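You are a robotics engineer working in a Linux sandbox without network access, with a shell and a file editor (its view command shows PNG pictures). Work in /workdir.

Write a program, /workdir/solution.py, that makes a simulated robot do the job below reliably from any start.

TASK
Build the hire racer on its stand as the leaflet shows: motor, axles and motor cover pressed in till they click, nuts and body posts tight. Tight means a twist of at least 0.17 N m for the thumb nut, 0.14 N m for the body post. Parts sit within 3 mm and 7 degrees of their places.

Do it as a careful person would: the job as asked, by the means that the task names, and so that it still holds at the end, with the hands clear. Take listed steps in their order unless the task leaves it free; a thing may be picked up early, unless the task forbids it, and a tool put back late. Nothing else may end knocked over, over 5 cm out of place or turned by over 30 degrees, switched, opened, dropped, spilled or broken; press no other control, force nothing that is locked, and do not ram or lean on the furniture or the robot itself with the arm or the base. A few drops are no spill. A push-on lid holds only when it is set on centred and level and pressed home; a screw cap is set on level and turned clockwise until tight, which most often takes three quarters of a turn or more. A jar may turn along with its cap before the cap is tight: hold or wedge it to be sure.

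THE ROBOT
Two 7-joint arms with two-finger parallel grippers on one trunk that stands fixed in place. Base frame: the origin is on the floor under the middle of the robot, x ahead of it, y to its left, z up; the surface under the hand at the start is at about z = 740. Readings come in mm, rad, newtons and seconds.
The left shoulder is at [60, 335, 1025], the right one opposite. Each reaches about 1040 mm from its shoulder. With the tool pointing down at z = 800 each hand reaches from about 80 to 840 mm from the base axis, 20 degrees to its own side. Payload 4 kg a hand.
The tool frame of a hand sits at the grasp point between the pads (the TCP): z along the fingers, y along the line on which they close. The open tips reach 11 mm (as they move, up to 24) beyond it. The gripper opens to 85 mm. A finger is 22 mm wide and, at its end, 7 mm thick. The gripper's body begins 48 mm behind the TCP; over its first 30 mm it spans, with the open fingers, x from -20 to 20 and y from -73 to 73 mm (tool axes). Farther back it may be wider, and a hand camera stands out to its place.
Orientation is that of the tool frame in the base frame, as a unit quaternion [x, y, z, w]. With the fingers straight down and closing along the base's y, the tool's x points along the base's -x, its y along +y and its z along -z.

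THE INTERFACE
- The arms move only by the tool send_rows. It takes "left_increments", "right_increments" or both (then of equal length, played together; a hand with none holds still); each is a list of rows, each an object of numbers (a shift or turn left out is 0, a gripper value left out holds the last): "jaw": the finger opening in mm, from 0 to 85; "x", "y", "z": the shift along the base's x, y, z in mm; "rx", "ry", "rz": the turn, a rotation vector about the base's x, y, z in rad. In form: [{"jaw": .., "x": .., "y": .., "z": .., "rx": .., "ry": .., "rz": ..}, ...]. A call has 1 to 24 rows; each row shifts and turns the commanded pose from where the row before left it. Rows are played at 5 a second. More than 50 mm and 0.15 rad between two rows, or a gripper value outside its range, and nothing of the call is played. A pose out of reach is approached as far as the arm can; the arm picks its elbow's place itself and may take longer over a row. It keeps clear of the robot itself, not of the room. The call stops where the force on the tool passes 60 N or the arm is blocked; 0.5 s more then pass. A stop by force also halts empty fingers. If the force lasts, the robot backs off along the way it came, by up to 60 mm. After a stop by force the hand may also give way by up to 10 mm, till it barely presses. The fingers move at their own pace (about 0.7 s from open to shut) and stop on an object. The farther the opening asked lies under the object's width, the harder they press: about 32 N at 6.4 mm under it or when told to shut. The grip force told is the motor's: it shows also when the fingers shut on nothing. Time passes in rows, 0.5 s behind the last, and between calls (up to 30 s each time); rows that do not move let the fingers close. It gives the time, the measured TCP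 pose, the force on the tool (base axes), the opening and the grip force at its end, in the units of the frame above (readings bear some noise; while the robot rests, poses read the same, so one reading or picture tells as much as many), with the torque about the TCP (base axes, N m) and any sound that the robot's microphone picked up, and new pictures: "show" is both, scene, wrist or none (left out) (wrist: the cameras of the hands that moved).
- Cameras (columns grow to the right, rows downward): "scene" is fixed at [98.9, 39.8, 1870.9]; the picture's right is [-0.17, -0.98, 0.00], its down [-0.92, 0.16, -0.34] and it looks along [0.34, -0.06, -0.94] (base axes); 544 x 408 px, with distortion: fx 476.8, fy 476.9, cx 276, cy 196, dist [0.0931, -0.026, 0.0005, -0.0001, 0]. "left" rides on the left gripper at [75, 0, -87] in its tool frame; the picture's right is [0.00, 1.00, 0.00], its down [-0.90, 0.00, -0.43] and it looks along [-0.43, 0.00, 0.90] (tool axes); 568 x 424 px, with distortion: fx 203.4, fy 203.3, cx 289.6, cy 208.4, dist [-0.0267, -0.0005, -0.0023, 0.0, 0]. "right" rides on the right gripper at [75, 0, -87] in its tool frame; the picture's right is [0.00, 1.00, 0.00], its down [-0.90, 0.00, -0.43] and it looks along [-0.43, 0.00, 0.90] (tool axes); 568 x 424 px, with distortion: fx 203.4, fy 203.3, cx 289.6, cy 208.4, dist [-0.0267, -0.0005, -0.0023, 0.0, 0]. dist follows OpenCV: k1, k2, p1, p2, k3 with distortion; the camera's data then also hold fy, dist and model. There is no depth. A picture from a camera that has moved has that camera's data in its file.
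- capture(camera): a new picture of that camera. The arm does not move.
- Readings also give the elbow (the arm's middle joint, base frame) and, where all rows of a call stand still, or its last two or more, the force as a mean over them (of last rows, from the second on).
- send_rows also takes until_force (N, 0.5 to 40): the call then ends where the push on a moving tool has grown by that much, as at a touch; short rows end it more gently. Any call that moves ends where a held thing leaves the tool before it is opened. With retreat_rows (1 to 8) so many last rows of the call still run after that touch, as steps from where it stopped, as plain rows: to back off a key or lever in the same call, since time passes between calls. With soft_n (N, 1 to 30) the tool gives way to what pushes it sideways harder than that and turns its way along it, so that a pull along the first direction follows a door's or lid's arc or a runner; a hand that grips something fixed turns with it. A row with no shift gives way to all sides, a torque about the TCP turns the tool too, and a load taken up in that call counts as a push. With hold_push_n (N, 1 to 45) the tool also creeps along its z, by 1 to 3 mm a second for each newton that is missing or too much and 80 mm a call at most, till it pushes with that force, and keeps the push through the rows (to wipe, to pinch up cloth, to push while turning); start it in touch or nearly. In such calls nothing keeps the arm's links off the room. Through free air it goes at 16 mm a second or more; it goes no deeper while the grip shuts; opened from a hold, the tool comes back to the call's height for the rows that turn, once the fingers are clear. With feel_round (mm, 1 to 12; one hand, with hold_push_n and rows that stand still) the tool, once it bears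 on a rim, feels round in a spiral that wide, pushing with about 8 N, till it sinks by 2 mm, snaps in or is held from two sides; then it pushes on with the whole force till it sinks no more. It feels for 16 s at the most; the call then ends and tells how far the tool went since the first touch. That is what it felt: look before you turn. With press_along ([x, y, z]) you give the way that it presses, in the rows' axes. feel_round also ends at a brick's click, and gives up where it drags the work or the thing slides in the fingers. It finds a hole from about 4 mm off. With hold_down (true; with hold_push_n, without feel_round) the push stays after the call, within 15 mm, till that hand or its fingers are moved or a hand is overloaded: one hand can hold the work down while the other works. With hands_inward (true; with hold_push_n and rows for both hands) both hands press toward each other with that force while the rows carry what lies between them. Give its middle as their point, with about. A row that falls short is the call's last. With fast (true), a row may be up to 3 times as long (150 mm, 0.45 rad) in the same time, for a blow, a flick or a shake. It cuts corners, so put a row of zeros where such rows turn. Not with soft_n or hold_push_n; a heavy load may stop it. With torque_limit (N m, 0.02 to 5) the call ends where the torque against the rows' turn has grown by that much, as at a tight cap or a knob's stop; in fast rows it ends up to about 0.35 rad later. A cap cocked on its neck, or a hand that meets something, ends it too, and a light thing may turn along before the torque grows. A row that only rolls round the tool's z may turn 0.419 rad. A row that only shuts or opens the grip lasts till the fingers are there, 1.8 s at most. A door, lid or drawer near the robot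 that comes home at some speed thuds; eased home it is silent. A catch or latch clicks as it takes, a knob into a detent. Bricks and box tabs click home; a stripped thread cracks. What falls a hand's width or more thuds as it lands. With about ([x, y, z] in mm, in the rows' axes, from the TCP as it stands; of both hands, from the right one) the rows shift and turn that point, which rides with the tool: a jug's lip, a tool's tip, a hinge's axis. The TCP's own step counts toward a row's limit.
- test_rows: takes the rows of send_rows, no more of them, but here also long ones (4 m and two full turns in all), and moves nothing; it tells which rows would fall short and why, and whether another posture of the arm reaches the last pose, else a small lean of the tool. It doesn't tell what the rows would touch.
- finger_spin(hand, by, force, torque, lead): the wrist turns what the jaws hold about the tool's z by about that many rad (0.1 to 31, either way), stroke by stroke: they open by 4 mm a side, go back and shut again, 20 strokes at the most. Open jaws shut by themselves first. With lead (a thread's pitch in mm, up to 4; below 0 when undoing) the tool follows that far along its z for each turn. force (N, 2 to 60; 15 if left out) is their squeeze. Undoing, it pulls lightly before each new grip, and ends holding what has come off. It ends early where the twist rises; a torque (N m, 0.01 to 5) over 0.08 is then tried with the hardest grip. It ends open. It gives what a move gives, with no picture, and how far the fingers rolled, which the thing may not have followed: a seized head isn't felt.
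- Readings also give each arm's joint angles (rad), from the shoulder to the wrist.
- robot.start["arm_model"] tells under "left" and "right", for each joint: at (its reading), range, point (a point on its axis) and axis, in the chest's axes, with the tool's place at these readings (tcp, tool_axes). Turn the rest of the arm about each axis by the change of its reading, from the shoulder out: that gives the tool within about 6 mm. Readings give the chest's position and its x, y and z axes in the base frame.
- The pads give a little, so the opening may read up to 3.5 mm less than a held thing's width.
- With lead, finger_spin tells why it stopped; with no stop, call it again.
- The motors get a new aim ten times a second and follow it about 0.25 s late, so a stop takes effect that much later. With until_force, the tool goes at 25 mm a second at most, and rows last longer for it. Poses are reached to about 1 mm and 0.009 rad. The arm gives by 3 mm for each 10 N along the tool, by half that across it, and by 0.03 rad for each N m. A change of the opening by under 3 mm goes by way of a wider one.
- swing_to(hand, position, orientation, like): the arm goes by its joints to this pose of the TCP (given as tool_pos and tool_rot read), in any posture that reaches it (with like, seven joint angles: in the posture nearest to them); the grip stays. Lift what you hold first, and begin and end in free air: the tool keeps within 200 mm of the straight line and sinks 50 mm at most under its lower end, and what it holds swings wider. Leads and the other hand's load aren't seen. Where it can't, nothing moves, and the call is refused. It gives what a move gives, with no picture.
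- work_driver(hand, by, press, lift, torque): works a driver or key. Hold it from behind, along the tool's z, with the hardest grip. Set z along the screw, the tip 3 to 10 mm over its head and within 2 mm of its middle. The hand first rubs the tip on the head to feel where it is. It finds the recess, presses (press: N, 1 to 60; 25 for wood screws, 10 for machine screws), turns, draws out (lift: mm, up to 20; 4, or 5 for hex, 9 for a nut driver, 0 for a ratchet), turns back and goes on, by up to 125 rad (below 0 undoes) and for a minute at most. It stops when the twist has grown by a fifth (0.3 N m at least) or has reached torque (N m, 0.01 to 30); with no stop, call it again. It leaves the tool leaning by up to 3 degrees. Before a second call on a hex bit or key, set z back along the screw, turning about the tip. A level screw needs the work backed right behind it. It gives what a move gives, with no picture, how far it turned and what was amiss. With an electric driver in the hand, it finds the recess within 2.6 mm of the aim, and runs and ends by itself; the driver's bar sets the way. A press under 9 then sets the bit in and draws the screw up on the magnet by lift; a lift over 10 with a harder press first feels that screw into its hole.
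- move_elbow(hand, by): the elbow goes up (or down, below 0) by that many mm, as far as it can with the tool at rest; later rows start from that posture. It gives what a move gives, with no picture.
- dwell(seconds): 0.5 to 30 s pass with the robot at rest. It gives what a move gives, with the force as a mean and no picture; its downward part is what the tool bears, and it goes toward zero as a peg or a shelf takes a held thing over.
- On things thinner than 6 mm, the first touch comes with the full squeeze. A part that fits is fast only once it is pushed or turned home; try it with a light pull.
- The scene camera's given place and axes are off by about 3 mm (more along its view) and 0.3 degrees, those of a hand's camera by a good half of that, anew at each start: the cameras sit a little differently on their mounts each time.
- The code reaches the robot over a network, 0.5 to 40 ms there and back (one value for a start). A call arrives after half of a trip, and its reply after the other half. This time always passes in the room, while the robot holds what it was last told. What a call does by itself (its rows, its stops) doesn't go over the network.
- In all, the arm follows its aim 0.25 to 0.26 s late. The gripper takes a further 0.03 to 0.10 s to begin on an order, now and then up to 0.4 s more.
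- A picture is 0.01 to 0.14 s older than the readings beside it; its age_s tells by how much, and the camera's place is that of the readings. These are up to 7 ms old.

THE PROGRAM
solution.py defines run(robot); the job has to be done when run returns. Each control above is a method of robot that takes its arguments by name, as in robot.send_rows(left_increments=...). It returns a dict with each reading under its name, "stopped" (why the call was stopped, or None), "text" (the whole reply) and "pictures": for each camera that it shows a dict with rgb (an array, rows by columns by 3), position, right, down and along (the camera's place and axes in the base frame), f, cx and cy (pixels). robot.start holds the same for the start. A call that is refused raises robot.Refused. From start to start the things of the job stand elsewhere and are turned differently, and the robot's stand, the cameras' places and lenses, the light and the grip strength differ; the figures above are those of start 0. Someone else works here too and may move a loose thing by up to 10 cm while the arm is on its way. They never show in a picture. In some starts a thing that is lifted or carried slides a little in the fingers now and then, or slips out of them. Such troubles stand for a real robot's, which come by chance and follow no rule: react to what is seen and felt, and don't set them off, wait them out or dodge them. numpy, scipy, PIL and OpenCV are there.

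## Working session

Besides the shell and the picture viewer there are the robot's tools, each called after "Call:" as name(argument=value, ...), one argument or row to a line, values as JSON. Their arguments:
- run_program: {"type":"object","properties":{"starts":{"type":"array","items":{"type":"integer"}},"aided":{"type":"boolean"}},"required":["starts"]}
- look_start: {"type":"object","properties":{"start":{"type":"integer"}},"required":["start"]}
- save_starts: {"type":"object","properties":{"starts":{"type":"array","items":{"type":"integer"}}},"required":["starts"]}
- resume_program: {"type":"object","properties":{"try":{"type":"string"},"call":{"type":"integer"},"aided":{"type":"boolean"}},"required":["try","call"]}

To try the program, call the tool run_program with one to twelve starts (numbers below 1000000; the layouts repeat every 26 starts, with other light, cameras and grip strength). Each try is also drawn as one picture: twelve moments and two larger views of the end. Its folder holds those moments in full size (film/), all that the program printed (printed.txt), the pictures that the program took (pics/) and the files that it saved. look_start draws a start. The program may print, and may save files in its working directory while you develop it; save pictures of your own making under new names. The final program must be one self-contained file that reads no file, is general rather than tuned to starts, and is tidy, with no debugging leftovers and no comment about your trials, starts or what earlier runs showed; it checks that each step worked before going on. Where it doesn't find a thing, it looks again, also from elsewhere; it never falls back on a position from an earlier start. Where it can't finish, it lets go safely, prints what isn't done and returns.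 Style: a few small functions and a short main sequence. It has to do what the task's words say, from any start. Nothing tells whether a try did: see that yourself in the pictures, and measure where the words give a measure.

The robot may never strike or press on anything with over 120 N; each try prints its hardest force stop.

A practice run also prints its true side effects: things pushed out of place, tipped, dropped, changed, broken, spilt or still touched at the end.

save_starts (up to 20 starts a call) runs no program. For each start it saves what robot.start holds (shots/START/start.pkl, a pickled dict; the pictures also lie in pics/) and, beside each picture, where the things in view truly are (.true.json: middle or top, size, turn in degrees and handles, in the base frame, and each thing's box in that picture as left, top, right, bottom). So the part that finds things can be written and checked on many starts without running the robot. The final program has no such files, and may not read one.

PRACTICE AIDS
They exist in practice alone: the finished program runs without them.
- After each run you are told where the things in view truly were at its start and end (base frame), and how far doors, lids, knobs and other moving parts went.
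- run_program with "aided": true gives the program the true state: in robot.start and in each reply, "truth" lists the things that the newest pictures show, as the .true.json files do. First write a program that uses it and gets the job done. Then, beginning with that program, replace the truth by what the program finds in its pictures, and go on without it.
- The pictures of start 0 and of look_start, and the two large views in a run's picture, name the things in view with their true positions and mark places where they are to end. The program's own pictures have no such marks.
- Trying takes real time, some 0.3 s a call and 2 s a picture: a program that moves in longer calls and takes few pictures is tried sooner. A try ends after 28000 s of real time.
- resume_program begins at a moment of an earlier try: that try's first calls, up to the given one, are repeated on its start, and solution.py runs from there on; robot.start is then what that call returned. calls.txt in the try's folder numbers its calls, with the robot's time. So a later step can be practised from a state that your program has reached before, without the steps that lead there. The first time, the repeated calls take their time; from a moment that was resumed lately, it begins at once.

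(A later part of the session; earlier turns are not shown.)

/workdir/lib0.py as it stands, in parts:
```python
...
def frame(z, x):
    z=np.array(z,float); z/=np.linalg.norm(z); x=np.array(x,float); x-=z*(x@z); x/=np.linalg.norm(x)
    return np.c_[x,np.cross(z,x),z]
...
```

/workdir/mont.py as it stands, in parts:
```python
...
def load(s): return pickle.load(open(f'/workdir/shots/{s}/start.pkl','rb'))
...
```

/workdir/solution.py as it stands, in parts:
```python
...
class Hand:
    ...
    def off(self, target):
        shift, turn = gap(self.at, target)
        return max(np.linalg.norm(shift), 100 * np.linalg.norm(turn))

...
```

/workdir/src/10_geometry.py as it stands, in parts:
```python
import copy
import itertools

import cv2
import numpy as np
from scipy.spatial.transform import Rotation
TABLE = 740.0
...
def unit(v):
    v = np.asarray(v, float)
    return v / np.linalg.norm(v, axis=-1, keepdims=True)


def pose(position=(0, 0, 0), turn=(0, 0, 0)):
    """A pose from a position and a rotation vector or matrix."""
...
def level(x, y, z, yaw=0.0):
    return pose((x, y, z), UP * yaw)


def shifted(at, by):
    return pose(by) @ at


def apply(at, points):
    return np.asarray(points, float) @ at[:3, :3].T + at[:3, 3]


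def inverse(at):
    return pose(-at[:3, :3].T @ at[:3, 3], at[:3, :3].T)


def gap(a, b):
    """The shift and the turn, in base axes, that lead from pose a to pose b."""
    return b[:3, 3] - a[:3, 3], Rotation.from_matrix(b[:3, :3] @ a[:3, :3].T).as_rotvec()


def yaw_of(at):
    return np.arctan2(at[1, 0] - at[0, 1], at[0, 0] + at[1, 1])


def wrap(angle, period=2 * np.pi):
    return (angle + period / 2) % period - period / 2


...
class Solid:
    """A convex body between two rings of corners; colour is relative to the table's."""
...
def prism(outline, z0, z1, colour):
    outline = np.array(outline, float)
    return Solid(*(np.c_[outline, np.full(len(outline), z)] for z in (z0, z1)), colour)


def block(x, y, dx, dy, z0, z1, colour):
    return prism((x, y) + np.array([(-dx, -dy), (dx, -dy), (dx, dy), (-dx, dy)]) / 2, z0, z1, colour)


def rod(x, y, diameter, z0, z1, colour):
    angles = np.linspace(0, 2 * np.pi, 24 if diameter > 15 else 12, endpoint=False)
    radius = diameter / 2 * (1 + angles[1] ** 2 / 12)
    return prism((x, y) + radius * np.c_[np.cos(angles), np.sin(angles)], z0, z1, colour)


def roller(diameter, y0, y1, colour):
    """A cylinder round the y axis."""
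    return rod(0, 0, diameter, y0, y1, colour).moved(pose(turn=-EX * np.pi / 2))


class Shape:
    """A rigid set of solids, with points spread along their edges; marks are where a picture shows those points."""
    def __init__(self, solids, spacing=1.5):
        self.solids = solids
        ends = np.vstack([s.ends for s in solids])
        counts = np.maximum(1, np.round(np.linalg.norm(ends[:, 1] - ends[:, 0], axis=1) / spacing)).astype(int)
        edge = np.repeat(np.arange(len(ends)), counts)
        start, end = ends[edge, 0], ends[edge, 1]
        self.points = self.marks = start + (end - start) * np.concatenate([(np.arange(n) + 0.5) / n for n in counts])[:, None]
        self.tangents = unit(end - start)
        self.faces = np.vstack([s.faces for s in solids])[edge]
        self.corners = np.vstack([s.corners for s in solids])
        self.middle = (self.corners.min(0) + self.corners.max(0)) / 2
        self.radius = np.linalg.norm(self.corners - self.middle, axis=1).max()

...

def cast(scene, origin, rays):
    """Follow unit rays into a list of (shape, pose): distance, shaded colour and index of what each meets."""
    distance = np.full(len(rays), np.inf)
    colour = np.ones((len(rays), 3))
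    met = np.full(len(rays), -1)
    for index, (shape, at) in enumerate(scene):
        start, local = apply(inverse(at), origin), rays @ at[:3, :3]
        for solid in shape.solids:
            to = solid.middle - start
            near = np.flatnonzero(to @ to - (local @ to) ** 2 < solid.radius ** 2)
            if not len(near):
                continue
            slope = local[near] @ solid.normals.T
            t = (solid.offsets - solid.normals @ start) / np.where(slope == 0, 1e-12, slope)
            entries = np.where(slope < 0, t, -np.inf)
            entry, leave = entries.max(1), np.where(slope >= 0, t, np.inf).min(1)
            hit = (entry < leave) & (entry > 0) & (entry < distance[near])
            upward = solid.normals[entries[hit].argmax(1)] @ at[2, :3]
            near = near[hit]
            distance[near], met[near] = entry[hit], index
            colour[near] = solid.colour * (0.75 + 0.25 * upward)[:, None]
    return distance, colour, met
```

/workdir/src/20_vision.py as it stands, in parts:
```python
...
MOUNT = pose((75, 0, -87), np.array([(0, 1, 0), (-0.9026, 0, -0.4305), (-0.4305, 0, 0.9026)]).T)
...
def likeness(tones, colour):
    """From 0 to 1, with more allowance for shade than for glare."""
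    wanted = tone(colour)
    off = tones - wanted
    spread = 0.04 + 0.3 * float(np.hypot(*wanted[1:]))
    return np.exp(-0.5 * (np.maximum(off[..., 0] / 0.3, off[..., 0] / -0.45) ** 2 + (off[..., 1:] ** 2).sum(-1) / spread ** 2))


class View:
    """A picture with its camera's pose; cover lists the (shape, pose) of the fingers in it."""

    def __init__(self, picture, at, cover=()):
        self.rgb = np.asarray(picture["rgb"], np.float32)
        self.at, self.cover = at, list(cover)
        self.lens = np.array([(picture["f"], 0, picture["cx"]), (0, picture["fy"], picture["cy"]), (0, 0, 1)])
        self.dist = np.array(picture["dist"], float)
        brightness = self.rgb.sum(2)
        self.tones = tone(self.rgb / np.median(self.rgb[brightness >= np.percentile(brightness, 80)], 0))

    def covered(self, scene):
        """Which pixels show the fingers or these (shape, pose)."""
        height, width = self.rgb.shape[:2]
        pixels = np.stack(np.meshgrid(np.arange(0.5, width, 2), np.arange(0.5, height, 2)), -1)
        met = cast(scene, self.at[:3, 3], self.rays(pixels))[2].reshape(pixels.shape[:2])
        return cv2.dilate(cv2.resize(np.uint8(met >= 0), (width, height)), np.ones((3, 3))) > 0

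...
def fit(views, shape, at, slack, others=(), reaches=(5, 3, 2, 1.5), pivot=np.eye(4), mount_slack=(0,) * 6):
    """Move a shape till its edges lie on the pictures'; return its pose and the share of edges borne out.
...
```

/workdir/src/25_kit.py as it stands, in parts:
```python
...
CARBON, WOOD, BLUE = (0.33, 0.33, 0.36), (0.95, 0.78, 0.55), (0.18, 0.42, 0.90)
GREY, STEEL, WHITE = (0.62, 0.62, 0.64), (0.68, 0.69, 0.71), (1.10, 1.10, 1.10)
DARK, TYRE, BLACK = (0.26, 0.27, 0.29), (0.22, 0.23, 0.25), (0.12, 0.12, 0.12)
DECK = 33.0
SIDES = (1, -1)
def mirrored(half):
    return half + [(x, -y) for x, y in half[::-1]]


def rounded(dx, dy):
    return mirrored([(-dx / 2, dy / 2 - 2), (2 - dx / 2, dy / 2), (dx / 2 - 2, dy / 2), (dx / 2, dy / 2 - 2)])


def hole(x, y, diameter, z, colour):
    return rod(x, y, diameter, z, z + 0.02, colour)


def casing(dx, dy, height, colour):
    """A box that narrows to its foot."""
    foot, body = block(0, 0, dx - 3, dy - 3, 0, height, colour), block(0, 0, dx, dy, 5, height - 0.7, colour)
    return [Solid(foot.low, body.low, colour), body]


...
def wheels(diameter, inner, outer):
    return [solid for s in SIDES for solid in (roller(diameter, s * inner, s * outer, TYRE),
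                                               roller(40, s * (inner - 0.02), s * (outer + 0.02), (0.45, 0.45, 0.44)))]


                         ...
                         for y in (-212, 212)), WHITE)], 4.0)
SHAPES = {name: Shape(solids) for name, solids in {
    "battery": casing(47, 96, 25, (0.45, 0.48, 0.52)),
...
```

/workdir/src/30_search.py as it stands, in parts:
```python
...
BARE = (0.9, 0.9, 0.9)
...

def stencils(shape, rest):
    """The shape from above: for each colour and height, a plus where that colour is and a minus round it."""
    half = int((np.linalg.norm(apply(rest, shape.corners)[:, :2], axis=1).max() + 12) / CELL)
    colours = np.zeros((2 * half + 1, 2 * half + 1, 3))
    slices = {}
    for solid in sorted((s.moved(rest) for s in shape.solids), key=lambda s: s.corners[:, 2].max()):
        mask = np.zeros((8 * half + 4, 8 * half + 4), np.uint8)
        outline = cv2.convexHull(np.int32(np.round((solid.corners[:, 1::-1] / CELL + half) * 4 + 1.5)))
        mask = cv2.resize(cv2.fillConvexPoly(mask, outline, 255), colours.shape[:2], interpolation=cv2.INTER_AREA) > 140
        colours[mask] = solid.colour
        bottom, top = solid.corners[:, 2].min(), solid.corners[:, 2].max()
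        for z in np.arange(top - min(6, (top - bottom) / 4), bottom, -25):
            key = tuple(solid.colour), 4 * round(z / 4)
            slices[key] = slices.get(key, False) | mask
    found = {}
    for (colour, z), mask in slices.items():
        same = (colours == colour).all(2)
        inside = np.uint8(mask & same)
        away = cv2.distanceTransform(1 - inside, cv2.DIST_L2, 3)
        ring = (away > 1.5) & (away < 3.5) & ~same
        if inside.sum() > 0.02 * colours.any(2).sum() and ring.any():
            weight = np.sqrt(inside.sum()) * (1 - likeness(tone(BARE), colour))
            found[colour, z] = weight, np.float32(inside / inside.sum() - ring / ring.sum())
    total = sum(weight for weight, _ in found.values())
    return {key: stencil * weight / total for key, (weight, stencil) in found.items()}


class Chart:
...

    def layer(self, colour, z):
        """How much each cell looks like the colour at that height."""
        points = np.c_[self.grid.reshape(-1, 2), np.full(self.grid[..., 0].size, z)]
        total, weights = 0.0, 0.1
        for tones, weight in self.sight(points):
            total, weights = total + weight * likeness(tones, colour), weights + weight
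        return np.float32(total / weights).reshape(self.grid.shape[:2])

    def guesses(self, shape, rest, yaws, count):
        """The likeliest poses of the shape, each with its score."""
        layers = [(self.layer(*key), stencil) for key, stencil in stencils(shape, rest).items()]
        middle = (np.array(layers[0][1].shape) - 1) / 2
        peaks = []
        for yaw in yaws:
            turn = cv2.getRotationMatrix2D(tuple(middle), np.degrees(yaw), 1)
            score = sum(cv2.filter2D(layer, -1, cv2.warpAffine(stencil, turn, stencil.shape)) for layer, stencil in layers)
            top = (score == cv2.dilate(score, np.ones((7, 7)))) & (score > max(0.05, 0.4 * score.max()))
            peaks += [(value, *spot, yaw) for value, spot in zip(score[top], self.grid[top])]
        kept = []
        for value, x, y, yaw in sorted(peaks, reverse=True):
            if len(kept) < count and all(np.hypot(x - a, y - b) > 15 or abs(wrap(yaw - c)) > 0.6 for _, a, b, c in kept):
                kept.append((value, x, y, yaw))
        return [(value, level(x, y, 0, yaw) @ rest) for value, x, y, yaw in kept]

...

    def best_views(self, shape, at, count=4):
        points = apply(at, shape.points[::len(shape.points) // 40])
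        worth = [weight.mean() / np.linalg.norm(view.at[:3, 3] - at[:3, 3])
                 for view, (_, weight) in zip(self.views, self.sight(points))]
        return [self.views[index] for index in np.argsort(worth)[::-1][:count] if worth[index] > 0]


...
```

```bash
cd /workdir && df -h . | tail -1 && python3 - <<'E'
p='src/10_geometry.py'; s=open(p).read()
s=s.replace("import copy\nimport itertools\n","import copy\nimport functools\nimport itertools\nfrom collections import namedtuple\n")
s=s.replace('''def apply(at, points):''','''def spun(at, angle):
    """The pose turned about the upright through its origin."""
    return pose(at[:3, 3], level(0, 0, 0, angle)[:3, :3] @ at[:3, :3])


def apply(at, points):''')
s=s.replace('''def yaw_of(at):''','''def apart(a, b):
    """How far two poses are apart in mm, with 0.01 rad taken for 1 mm."""
    shift, turn = gap(a, b)
    return max(np.linalg.norm(shift), 100 * np.linalg.norm(turn))


def yaw_of(at):''')
a=s.index('        self.middle = (self.corners.min(0)'); b=s.index('def cast(')
s=s[:a]+'''        self.low, self.high = self.corners.min(0), self.corners.max(0)
        self.middle, self.radius = (self.low + self.high) / 2, np.linalg.norm(self.high - self.low) / 2
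        self.normals, self.offsets = np.vstack([s.normals for s in solids]), np.concatenate([s.offsets for s in solids])
        self.firsts = np.cumsum([0] + [len(s.offsets) for s in solids[:-1]])
        self.probes = np.vstack([self.corners, self.points[::max(1, int(4 / spacing))]])

    def distance(self, points, most):
        """About how near the nearest of the points comes (below zero: inside), up to most."""
        points = points[((points > self.low - max(most, 0)) & (points < self.high + max(most, 0))).all(1)]
        if not len(points):
            return most
        return min(most, np.maximum.reduceat(points @ self.normals.T - self.offsets, self.firsts, axis=1).min())


def clearance(bodies, scene, most=15.0):
    """The least gap between two lists of (shape, pose), up to most."""
    for (a, at_a), (b, at_b) in itertools.product(bodies, scene):
        between = inverse(at_b) @ at_a
        corners = apply(between, a.corners)
        if (corners.min(0) < b.high + max(most, 0)).all() and (corners.max(0) > b.low - max(most, 0)).all():
            most = a.distance(apply(inverse(between), b.probes), b.distance(apply(between, a.probes), most))
    return most


def lowest(bodies):
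    return min(apply(at, shape.corners)[:, 2].min() for shape, at in bodies)


def moved(at, bodies):
    return [(shape, at @ place) for shape, place in bodies]


'''+s[b:]
open(p,'w').write(s)

p='src/25_kit.py'; s=open(p).read()
a=s.index('SHAPES = {'); 
s=s[:a]+'''
# period: the turn after which a part is the same; pinches: (yaw of the closing line, width, point between the pads)
Part = namedtuple("Part", "name shape period pinches clicks")
ROUND, HALF, WHOLE = np.pi / 12, np.pi, 2 * np.pi
ALONG, ACROSS = np.pi / 2, 0.0


def part(name, period, solids, pinches, clicks=False):
    return Part(name, Shape(solids), period, pinches, clicks)


BATTERY = part("battery", HALF, casing(47, 96, 25, (0.45, 0.48, 0.52)), [(ALONG, 47, (0, y, 15)) for y in (0, 15, -15)])
MOTOR = part("motor", WHOLE,
             [roller(35.5, s * 16.3, s * 26, (0.18, 0.19, 0.24)) for s in SIDES]
             + [roller(35.4, -16.3, 16.3, STEEL), roller(4, -37.5, -26, GREY), roller(19, -44.5, -37.5, BRASS)],
             [(ALONG, 35.5, (0, y, -3)) for y in (-3, -12, 6)], clicks=True)
REAR_AXLE = part("rear axle", WHOLE,
                 wheels(55, 55.2, 98.5) + [roller(12, -13.8, 13.8, BLUE), roller(5.6, -55, 55, TYRE), roller(52.6, -44, -38, PALE)]
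                 + [roller(12.5, s * 26.4, s * 31.8, STEEL) for s in SIDES] + [roller(16.5, s * 31.8, s * 34.6, BLUE) for s in SIDES],
                 [(ALONG, 12, (0, 0, -2))], clicks=True)
COVER = part("motor cover", HALF,
             [prism(rounded(62, 71), 0, 3, BLUE), block(0, 0, 26, 14, 3, 16, BLUE)] + [hole(0, s * 29.3, 4.6, 3, GREY) for s in SIDES],
             [(ACROSS, 16, (0, 0, 9.5)), (ALONG, 26, (0, 0, 9.5))], clicks=True)
RECEIVER = part("receiver", HALF, casing(34, 24, 16, TEAL), [(ALONG, 34, (0, 0, 13.5)), (ACROSS, 24, (0, 0, 10))])
CONTROLLER = part("speed controller", HALF, casing(36, 32, 20, (0.92, 0.36, 0.35)), [(ALONG, 36, (0, 0, 14)), (ACROSS, 32, (0, 0, 14))])
TRANSPONDER = part("transponder", HALF, casing(21, 16, 15, YELLOW), [(ACROSS, 16, (0, 0, 13.5)), (ALONG, 21, (0, 0, 9))])
SERVO = part("servo", WHOLE, casing(20, 40, 26, PURPLE) + [rod(0, -9, 18.6, 28, 32, WHITE)],
             [(ALONG, 20, (0, 0, 17)), (ACROSS, 40, (0, 0, 17))])
BRACE = part("battery brace", HALF,
             [prism(rounded(18, 136), 0, 4, SLATE), block(0, 0, 12, 46, 4, 14, SLATE)] + [hole(0, s * 59.6, 6, 4, GREY) for s in SIDES],
             [(ALONG, 12, (0, y, 10)) for y in (0, 10, -10, 20, -20)] + [(ACROSS, 46, (0, 0, 10))])
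NUT = part("thumb nut", ROUND, [rod(0, 0, 23.6, 3, 14, RED), rod(0, 0, 14, 0, 3, RED), hole(0, 0, 5.2, 14, (0.35, 0.05, 0.05))],
           [(0, 24, (0, 0, 9.5))])
FRONT_AXLE = part("front axle", HALF,
                  wheels(51, 70, 96.3) + [block(0, 0, 16, 132, -5.8, 5.8, (0.70, 0.72, 0.79))]
                  + [hole(0, s * 24, 5.6, 5.8, DARK) for s in SIDES],
                  [(ALONG, 16, (0, y, 0)) for y in (0, 15, -15)], clicks=True)
BUMPER = part("bumper", WHOLE,
              [prism(mirrored([(-18, 64), (6, 64), (17.3, 50), (23.5, 24)]), 0, 20, ORANGE)]
              + [hole(0, s * 30, 7, 20, (0.45, 0.14, 0.02)) for s in SIDES],
              [(ALONG, 41.5, (2.75, y, 13)) for y in (0, 15, -15)])
POST = part("body post", ROUND, [rod(0, 0, 19.4, 0, 18, DARK), rod(0, 0, 7, 18, 62, DARK), rod(0, 0, 18.8, 48, 50, DARK)],
            [(0, 19.4, (0, 0, z)) for z in (9.5, 14)])
AERIAL = part("aerial", ROUND, [rod(0, 0, 4.6, 0, 100, GREEN), rod(0, 0, 6, 100, 110, BLACK)], [(0, 4.6, (0, 0, 60))])

# the biggest things first, as they are sought in this order
KIT = (REAR_AXLE, FRONT_AXLE, BATTERY, BUMPER, COVER, MOTOR, BRACE, CONTROLLER, SERVO, RECEIVER, TRANSPONDER,
       NUT, NUT, POST, POST, AERIAL)


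def pad(width):
    """The place between the pads, 5 mm behind their tips, in the tool frame; the tips advance as the fingers close."""
    return pose((0, 0, np.sqrt(57.5 ** 2 - (width / 2 - 5.5) ** 2) - 38))


@functools.lru_cache(maxsize=None)
def gripper(width):
    """The hand with its camera and wrist, in the tool frame."""
    tip, y = pad(width)[2, 3] + 5, width / 2
    solids = [block(0, 0, 74, 84, -135, -62, BLACK), block(0, 0, 40, 60, -62, -48, BLACK),
              block(72, 0, 72, 56, -130, -74, BLACK), rod(0, 0, 96, -360, -135, BLACK)]
    for s in SIDES:
        finger = block(0, s * (y + 3.5), 22, 7, tip - 38, tip, BLACK)
        back = block(0, s * (y + 8), 15, 2, tip - 20, tip - 8, BLACK)
        heel = block(0, s * (y + 15), 27, 28, tip - 56, tip - 42, BLACK)
        knuckle = block(0, s * (32 + y / 5), 40, 62, -95, -78, BLACK)
        solids += [finger, Solid(heel.high, back.high, BLACK), heel, Solid(knuckle.high, heel.low, BLACK)]
    return Shape(solids, 4.0)
'''
s=s.replace('''DECK = 33.0''','''SLATE, PALE, BRASS = (0.38, 0.39, 0.42), (0.80, 0.80, 0.80), (0.75, 0.58, 0.22)
RED, ORANGE, YELLOW = (0.95, 0.28, 0.22), (1.05, 0.51, 0.22), (0.95, 0.79, 0.30)
GREEN, TEAL, PURPLE = (0.42, 0.74, 0.30), (0.28, 0.62, 0.64), (0.48, 0.34, 0.66)
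DECK = 33.0''')
open(p,'w').write(s)

p='src/30_search.py'; s=open(p).read()
s=s.replace('''    def layer(self, colour, z):
        """How much each cell looks like the colour at that height."""''','''    def layer(self, colour, z, unlike=False):
        """How much each cell looks like (or unlike) the colour at that height."""''')
s=s.replace("total + weight * likeness(tones, colour), weights","total + weight * abs(unlike - likeness(tones, colour)), weights")
s=s.replace("cv2.warpAffine(stencil, turn, stencil.shape)) for layer, stencil in layers)","cv2.warpAffine(stencil, turn, stencil.shape), borderType=cv2.BORDER_CONSTANT)\n                        for layer, stencil in layers)")
s=s.replace('''    def best_views(''','''    def strangers(self):
        """Whatever else stands on the table, as blocks to keep off."""
        strange = cv2.morphologyEx(np.uint8(self.layer(BARE, TABLE, unlike=True) > 0.85), cv2.MORPH_OPEN, np.ones((9, 9)))
        count, patches = cv2.connectedComponents(strange)
        outlines = (cv2.boxPoints(cv2.minAreaRect(np.float32(self.grid[patches == k]))) for k in range(1, count))
        return [(Shape([prism(outline, TABLE, TABLE + 80, GREY)], 4.0), np.eye(4)) for outline in outlines]

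    def locate(self, shape, period, rests):
        """The best pose of the shape, or None. Later ways of resting are tried only while none convinces."""
        best, found = 0.0, None
        for rest in rests:
            yaws = np.arange(0, period if rest[2, 2] > 0.9 else WHOLE, min(ROUND, 6 / shape.radius))
            for score, at in self.guesses(shape, rest, yaws, 5):
                at, share = slide_fit(self.best_views(shape, at), shape, period, at, self.known)
                if share > 0.33 and share ** 2 * score > best:
                    best, found = share ** 2 * score, (at, share)
            if found and found[1] > 0.5:
                break
        return found and found[0]

    def best_views(''')
s=s.replace('''def stencils(''','''def slide_fit(views, shape, period, at, others):
    """Fit a shape that may only slide and turn on what it lies on."""
    turn = 0.0 if period == ROUND and at[2, 2] > 0.9 else 0.1
    return fit(views, shape, at, (5, 5, 0, 0, 0, turn), others, pivot=pose(shape.middle, at[:3, :3].T))


def stencils(''')
s=s.replace("points = apply(at, shape.points[::len(shape.points) // 40])","points = apply(at, shape.points[::len(shape.points) // 60])")
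open(p,'w').write(s)
E
cat > src/40_hand.py <<'E'


# ---------------------------------------------------------------- the hands

DOWN = pose(turn=np.diag([-1.0, 1.0, -1.0]))
ARM, WRIST_LENGTH, WRIST_RANGE = 728.0, 309.5, 2.8
STILL = {"z": 0.0}


class Trouble(Exception):
    """A step didn't go as planned."""


class Hand:
    """One arm with its gripper and camera. hold is what it holds, sounds what was heard while it moved."""

    def __init__(self, robot, side):
        self.robot, self.side, self.mount = robot, side, MOUNT
        self.sign = 1 if side == "left" else -1
        self.shoulder = np.array([60.0, 335.0 * self.sign, 1025.0])
        self.home = self.upright((370, 480 * self.sign, 1000))
        self.hold, self.sounds = None, []
        self.read(robot.start)

    def read(self, reply):
        self.at = pose(reply[self.side + "_tool_pos"], Rotation.from_quat(reply[self.side + "_tool_rot"]).as_matrix())
        self.width = reply[self.side + "_gripper_width"]
        self.roll = reply[self.side + "_joint angles"][6]
        self.sounds += [line for line in reply.get("text", "").splitlines() if line.startswith("heard")]
        if self.hold and self.width < self.hold.width - 3:
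            raise Trouble(f"the {self.hold.thing.part.name} slipped from the fingers")
        return reply

    def send(self, rows, **options):
        """Play rows; tells why they were stopped, if they were."""
        for first in range(0, len(rows), 24):
            reply = self.read(self.robot.send_rows(**{self.side + "_increments": rows[first:first + 24]}, **options))
            if reply["stopped"]:
                return reply["stopped"]
        return None

    def jaw(self, width):
        self.send([{"jaw": float(width)}])

    def bearing(self, at):
        x, y = at[:2, 3] - self.shoulder[:2]
        return np.arctan2(y, x)

    def wrist(self, at):
        """The last joint's angle at this pose, were the elbow straight up."""
        return wrap(np.pi - self.sign * (yaw_of(at @ DOWN) - self.bearing(at)))

    def stretch(self, at):
        return np.linalg.norm(at[:3, 3] - WRIST_LENGTH * at[:3, 2] - self.shoulder)

    def strain(self, at, spare=12.0):
        """How awkward a pose is for the arm; infinite where it can't be reached."""
        stretch, wrist = self.stretch(at), abs(self.wrist(at))
        if not 230 < stretch < ARM - spare or wrist > WRIST_RANGE + 0.05:
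            return np.inf
        return max(0, stretch - 650) / 25 + 3 * max(0, wrist - 2.2)

    def within_reach(self, at):
        while self.stretch(at) > ARM:
            at = shifted(at, 3 * unit(self.shoulder + WRIST_LENGTH * at[:3, 2] - at[:3, 3]))
        return at

    def upright(self, position, wrist=0.0):
        """The pose with the fingers down and the wrist at this angle."""
        return level(*position, self.bearing(pose(position)) + self.sign * (np.pi - wrist)) @ DOWN

    def path(self, start, target, step=45.0):
        """Poses along the straight line, turning the way round that the wrist allows."""
        shift = target[:3, 3] - start[:3, 3]
        spin = wrap(yaw_of(target @ inverse(start)))
        if abs(spin) > 0.1:
            now = self.roll + wrap(self.wrist(start) - self.roll)
            wanted = self.bearing(target) - self.bearing(start) - self.sign * (self.wrist(target) - now)
            spin = wanted + wrap(spin - wanted)
        lean = gap(start, spun(target, -spin))[1]
        count = int(np.ceil(max(np.linalg.norm(shift) / step, np.hypot(spin, np.linalg.norm(lean)) / 0.135, 0.5)))
        return [spun(pose(start[:3, 3] + shift * share, pose(turn=lean * share)[:3, :3] @ start[:3, :3]), spin * share)
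                for share in np.linspace(0, 1, count + 1)]

    def go(self, target, step=45.0, rest=0, jaw=None, **options):
        poses = self.path(self.at, target, step)
        rows = [dict(zip(("x", "y", "z", "rx", "ry", "rz"), map(float, np.concatenate(gap(a, b))))) for a, b in zip(poses, poses[1:])]
        if jaw is not None:
            rows[0]["jaw"] = float(jaw)
        return self.send(rows + [STILL] * rest, **options)

    def settle(self, target, within=0.5):
        for _ in range(5):
            if apart(self.at, target) > within:
                self.go(target)

    def swing(self, target):
        """Go by the joints, to the posture with the elbow up."""
        like = [self.sign * self.bearing(target), 0.4, 0, 1.4, 0, 1.4, self.wrist(target)]
        self.read(self.robot.swing_to(hand=self.side, position=target[:3, 3].tolist(), like=list(map(float, like)),
                                      orientation=Rotation.from_matrix(target[:3, :3]).as_quat().tolist()))

    def turn(self, angle, step=0.41, sink=0.0, **options):
        """Roll clockwise as seen from above."""
        count = int(np.ceil(abs(angle) / step + 1e-6))
        return self.send([{"rz": float(-angle / count), "z": float(-sink / count)}] * count, **options)

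    def fingers(self, width=None):
        return [(gripper(round(self.width if width is None else width)), np.eye(4))]

    def look(self):
        self.send([STILL] * 2)
        picture = self.read(self.robot.capture(camera=self.side))["pictures"][self.side]
        turn = Rotation.from_matrix(np.array([picture[k] for k in ("right", "down", "along")]).T).as_matrix()
        tool = pose(self.at[:3, 3], turn @ MOUNT[:3, :3].T)
        return View(picture, tool, self.mount, moved(tool, self.fingers()))
E
python3 - <<'E'
p='/workdir/src/20_vision.py'; s=open(p).read()
s=s.replace('''    def __init__(self, picture, at, cover=()):''','''    def __init__(self, picture, tool, mount, cover):''')
s=s.replace("self.at, self.cover = at, list(cover)","self.tool, self.at, self.cover = tool, tool @ mount, cover")
s=s.replace('''"""Which pixels show the fingers or these (shape, pose)."""''','''"""Which pixels show these (shape, pose)."""''')
open(p,'w').write(s)
E
python3 - <<'E'
import pickle
d=pickle.load(open('/workdir/shots/1/start.pkl','rb')); print(list(d.keys()))
E
grep -n "capture" -A12 runs/00[4-6]_start0/printed.txt | head -20 | cut -c1-200
```

```text
/dev/vda        252G  2.0G   80G   3% /
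['stopped', 'text', 't', 'left_tool_pos', 'left_tool_rot', 'left_contact_force', 'left_moment', 'left_gripper_width', 'left_gripper_force', 'left_joint angles', 'left_elbow', 'right_tool_pos', 'right_tool_rot', 'right_contact_force', 'right_moment', 'right_gripper_width', 'right_gripper_force', 'right_joint angles', 'right_elbow', 'chest position', 'chest axes', 'pictures', 'arm_model']
```

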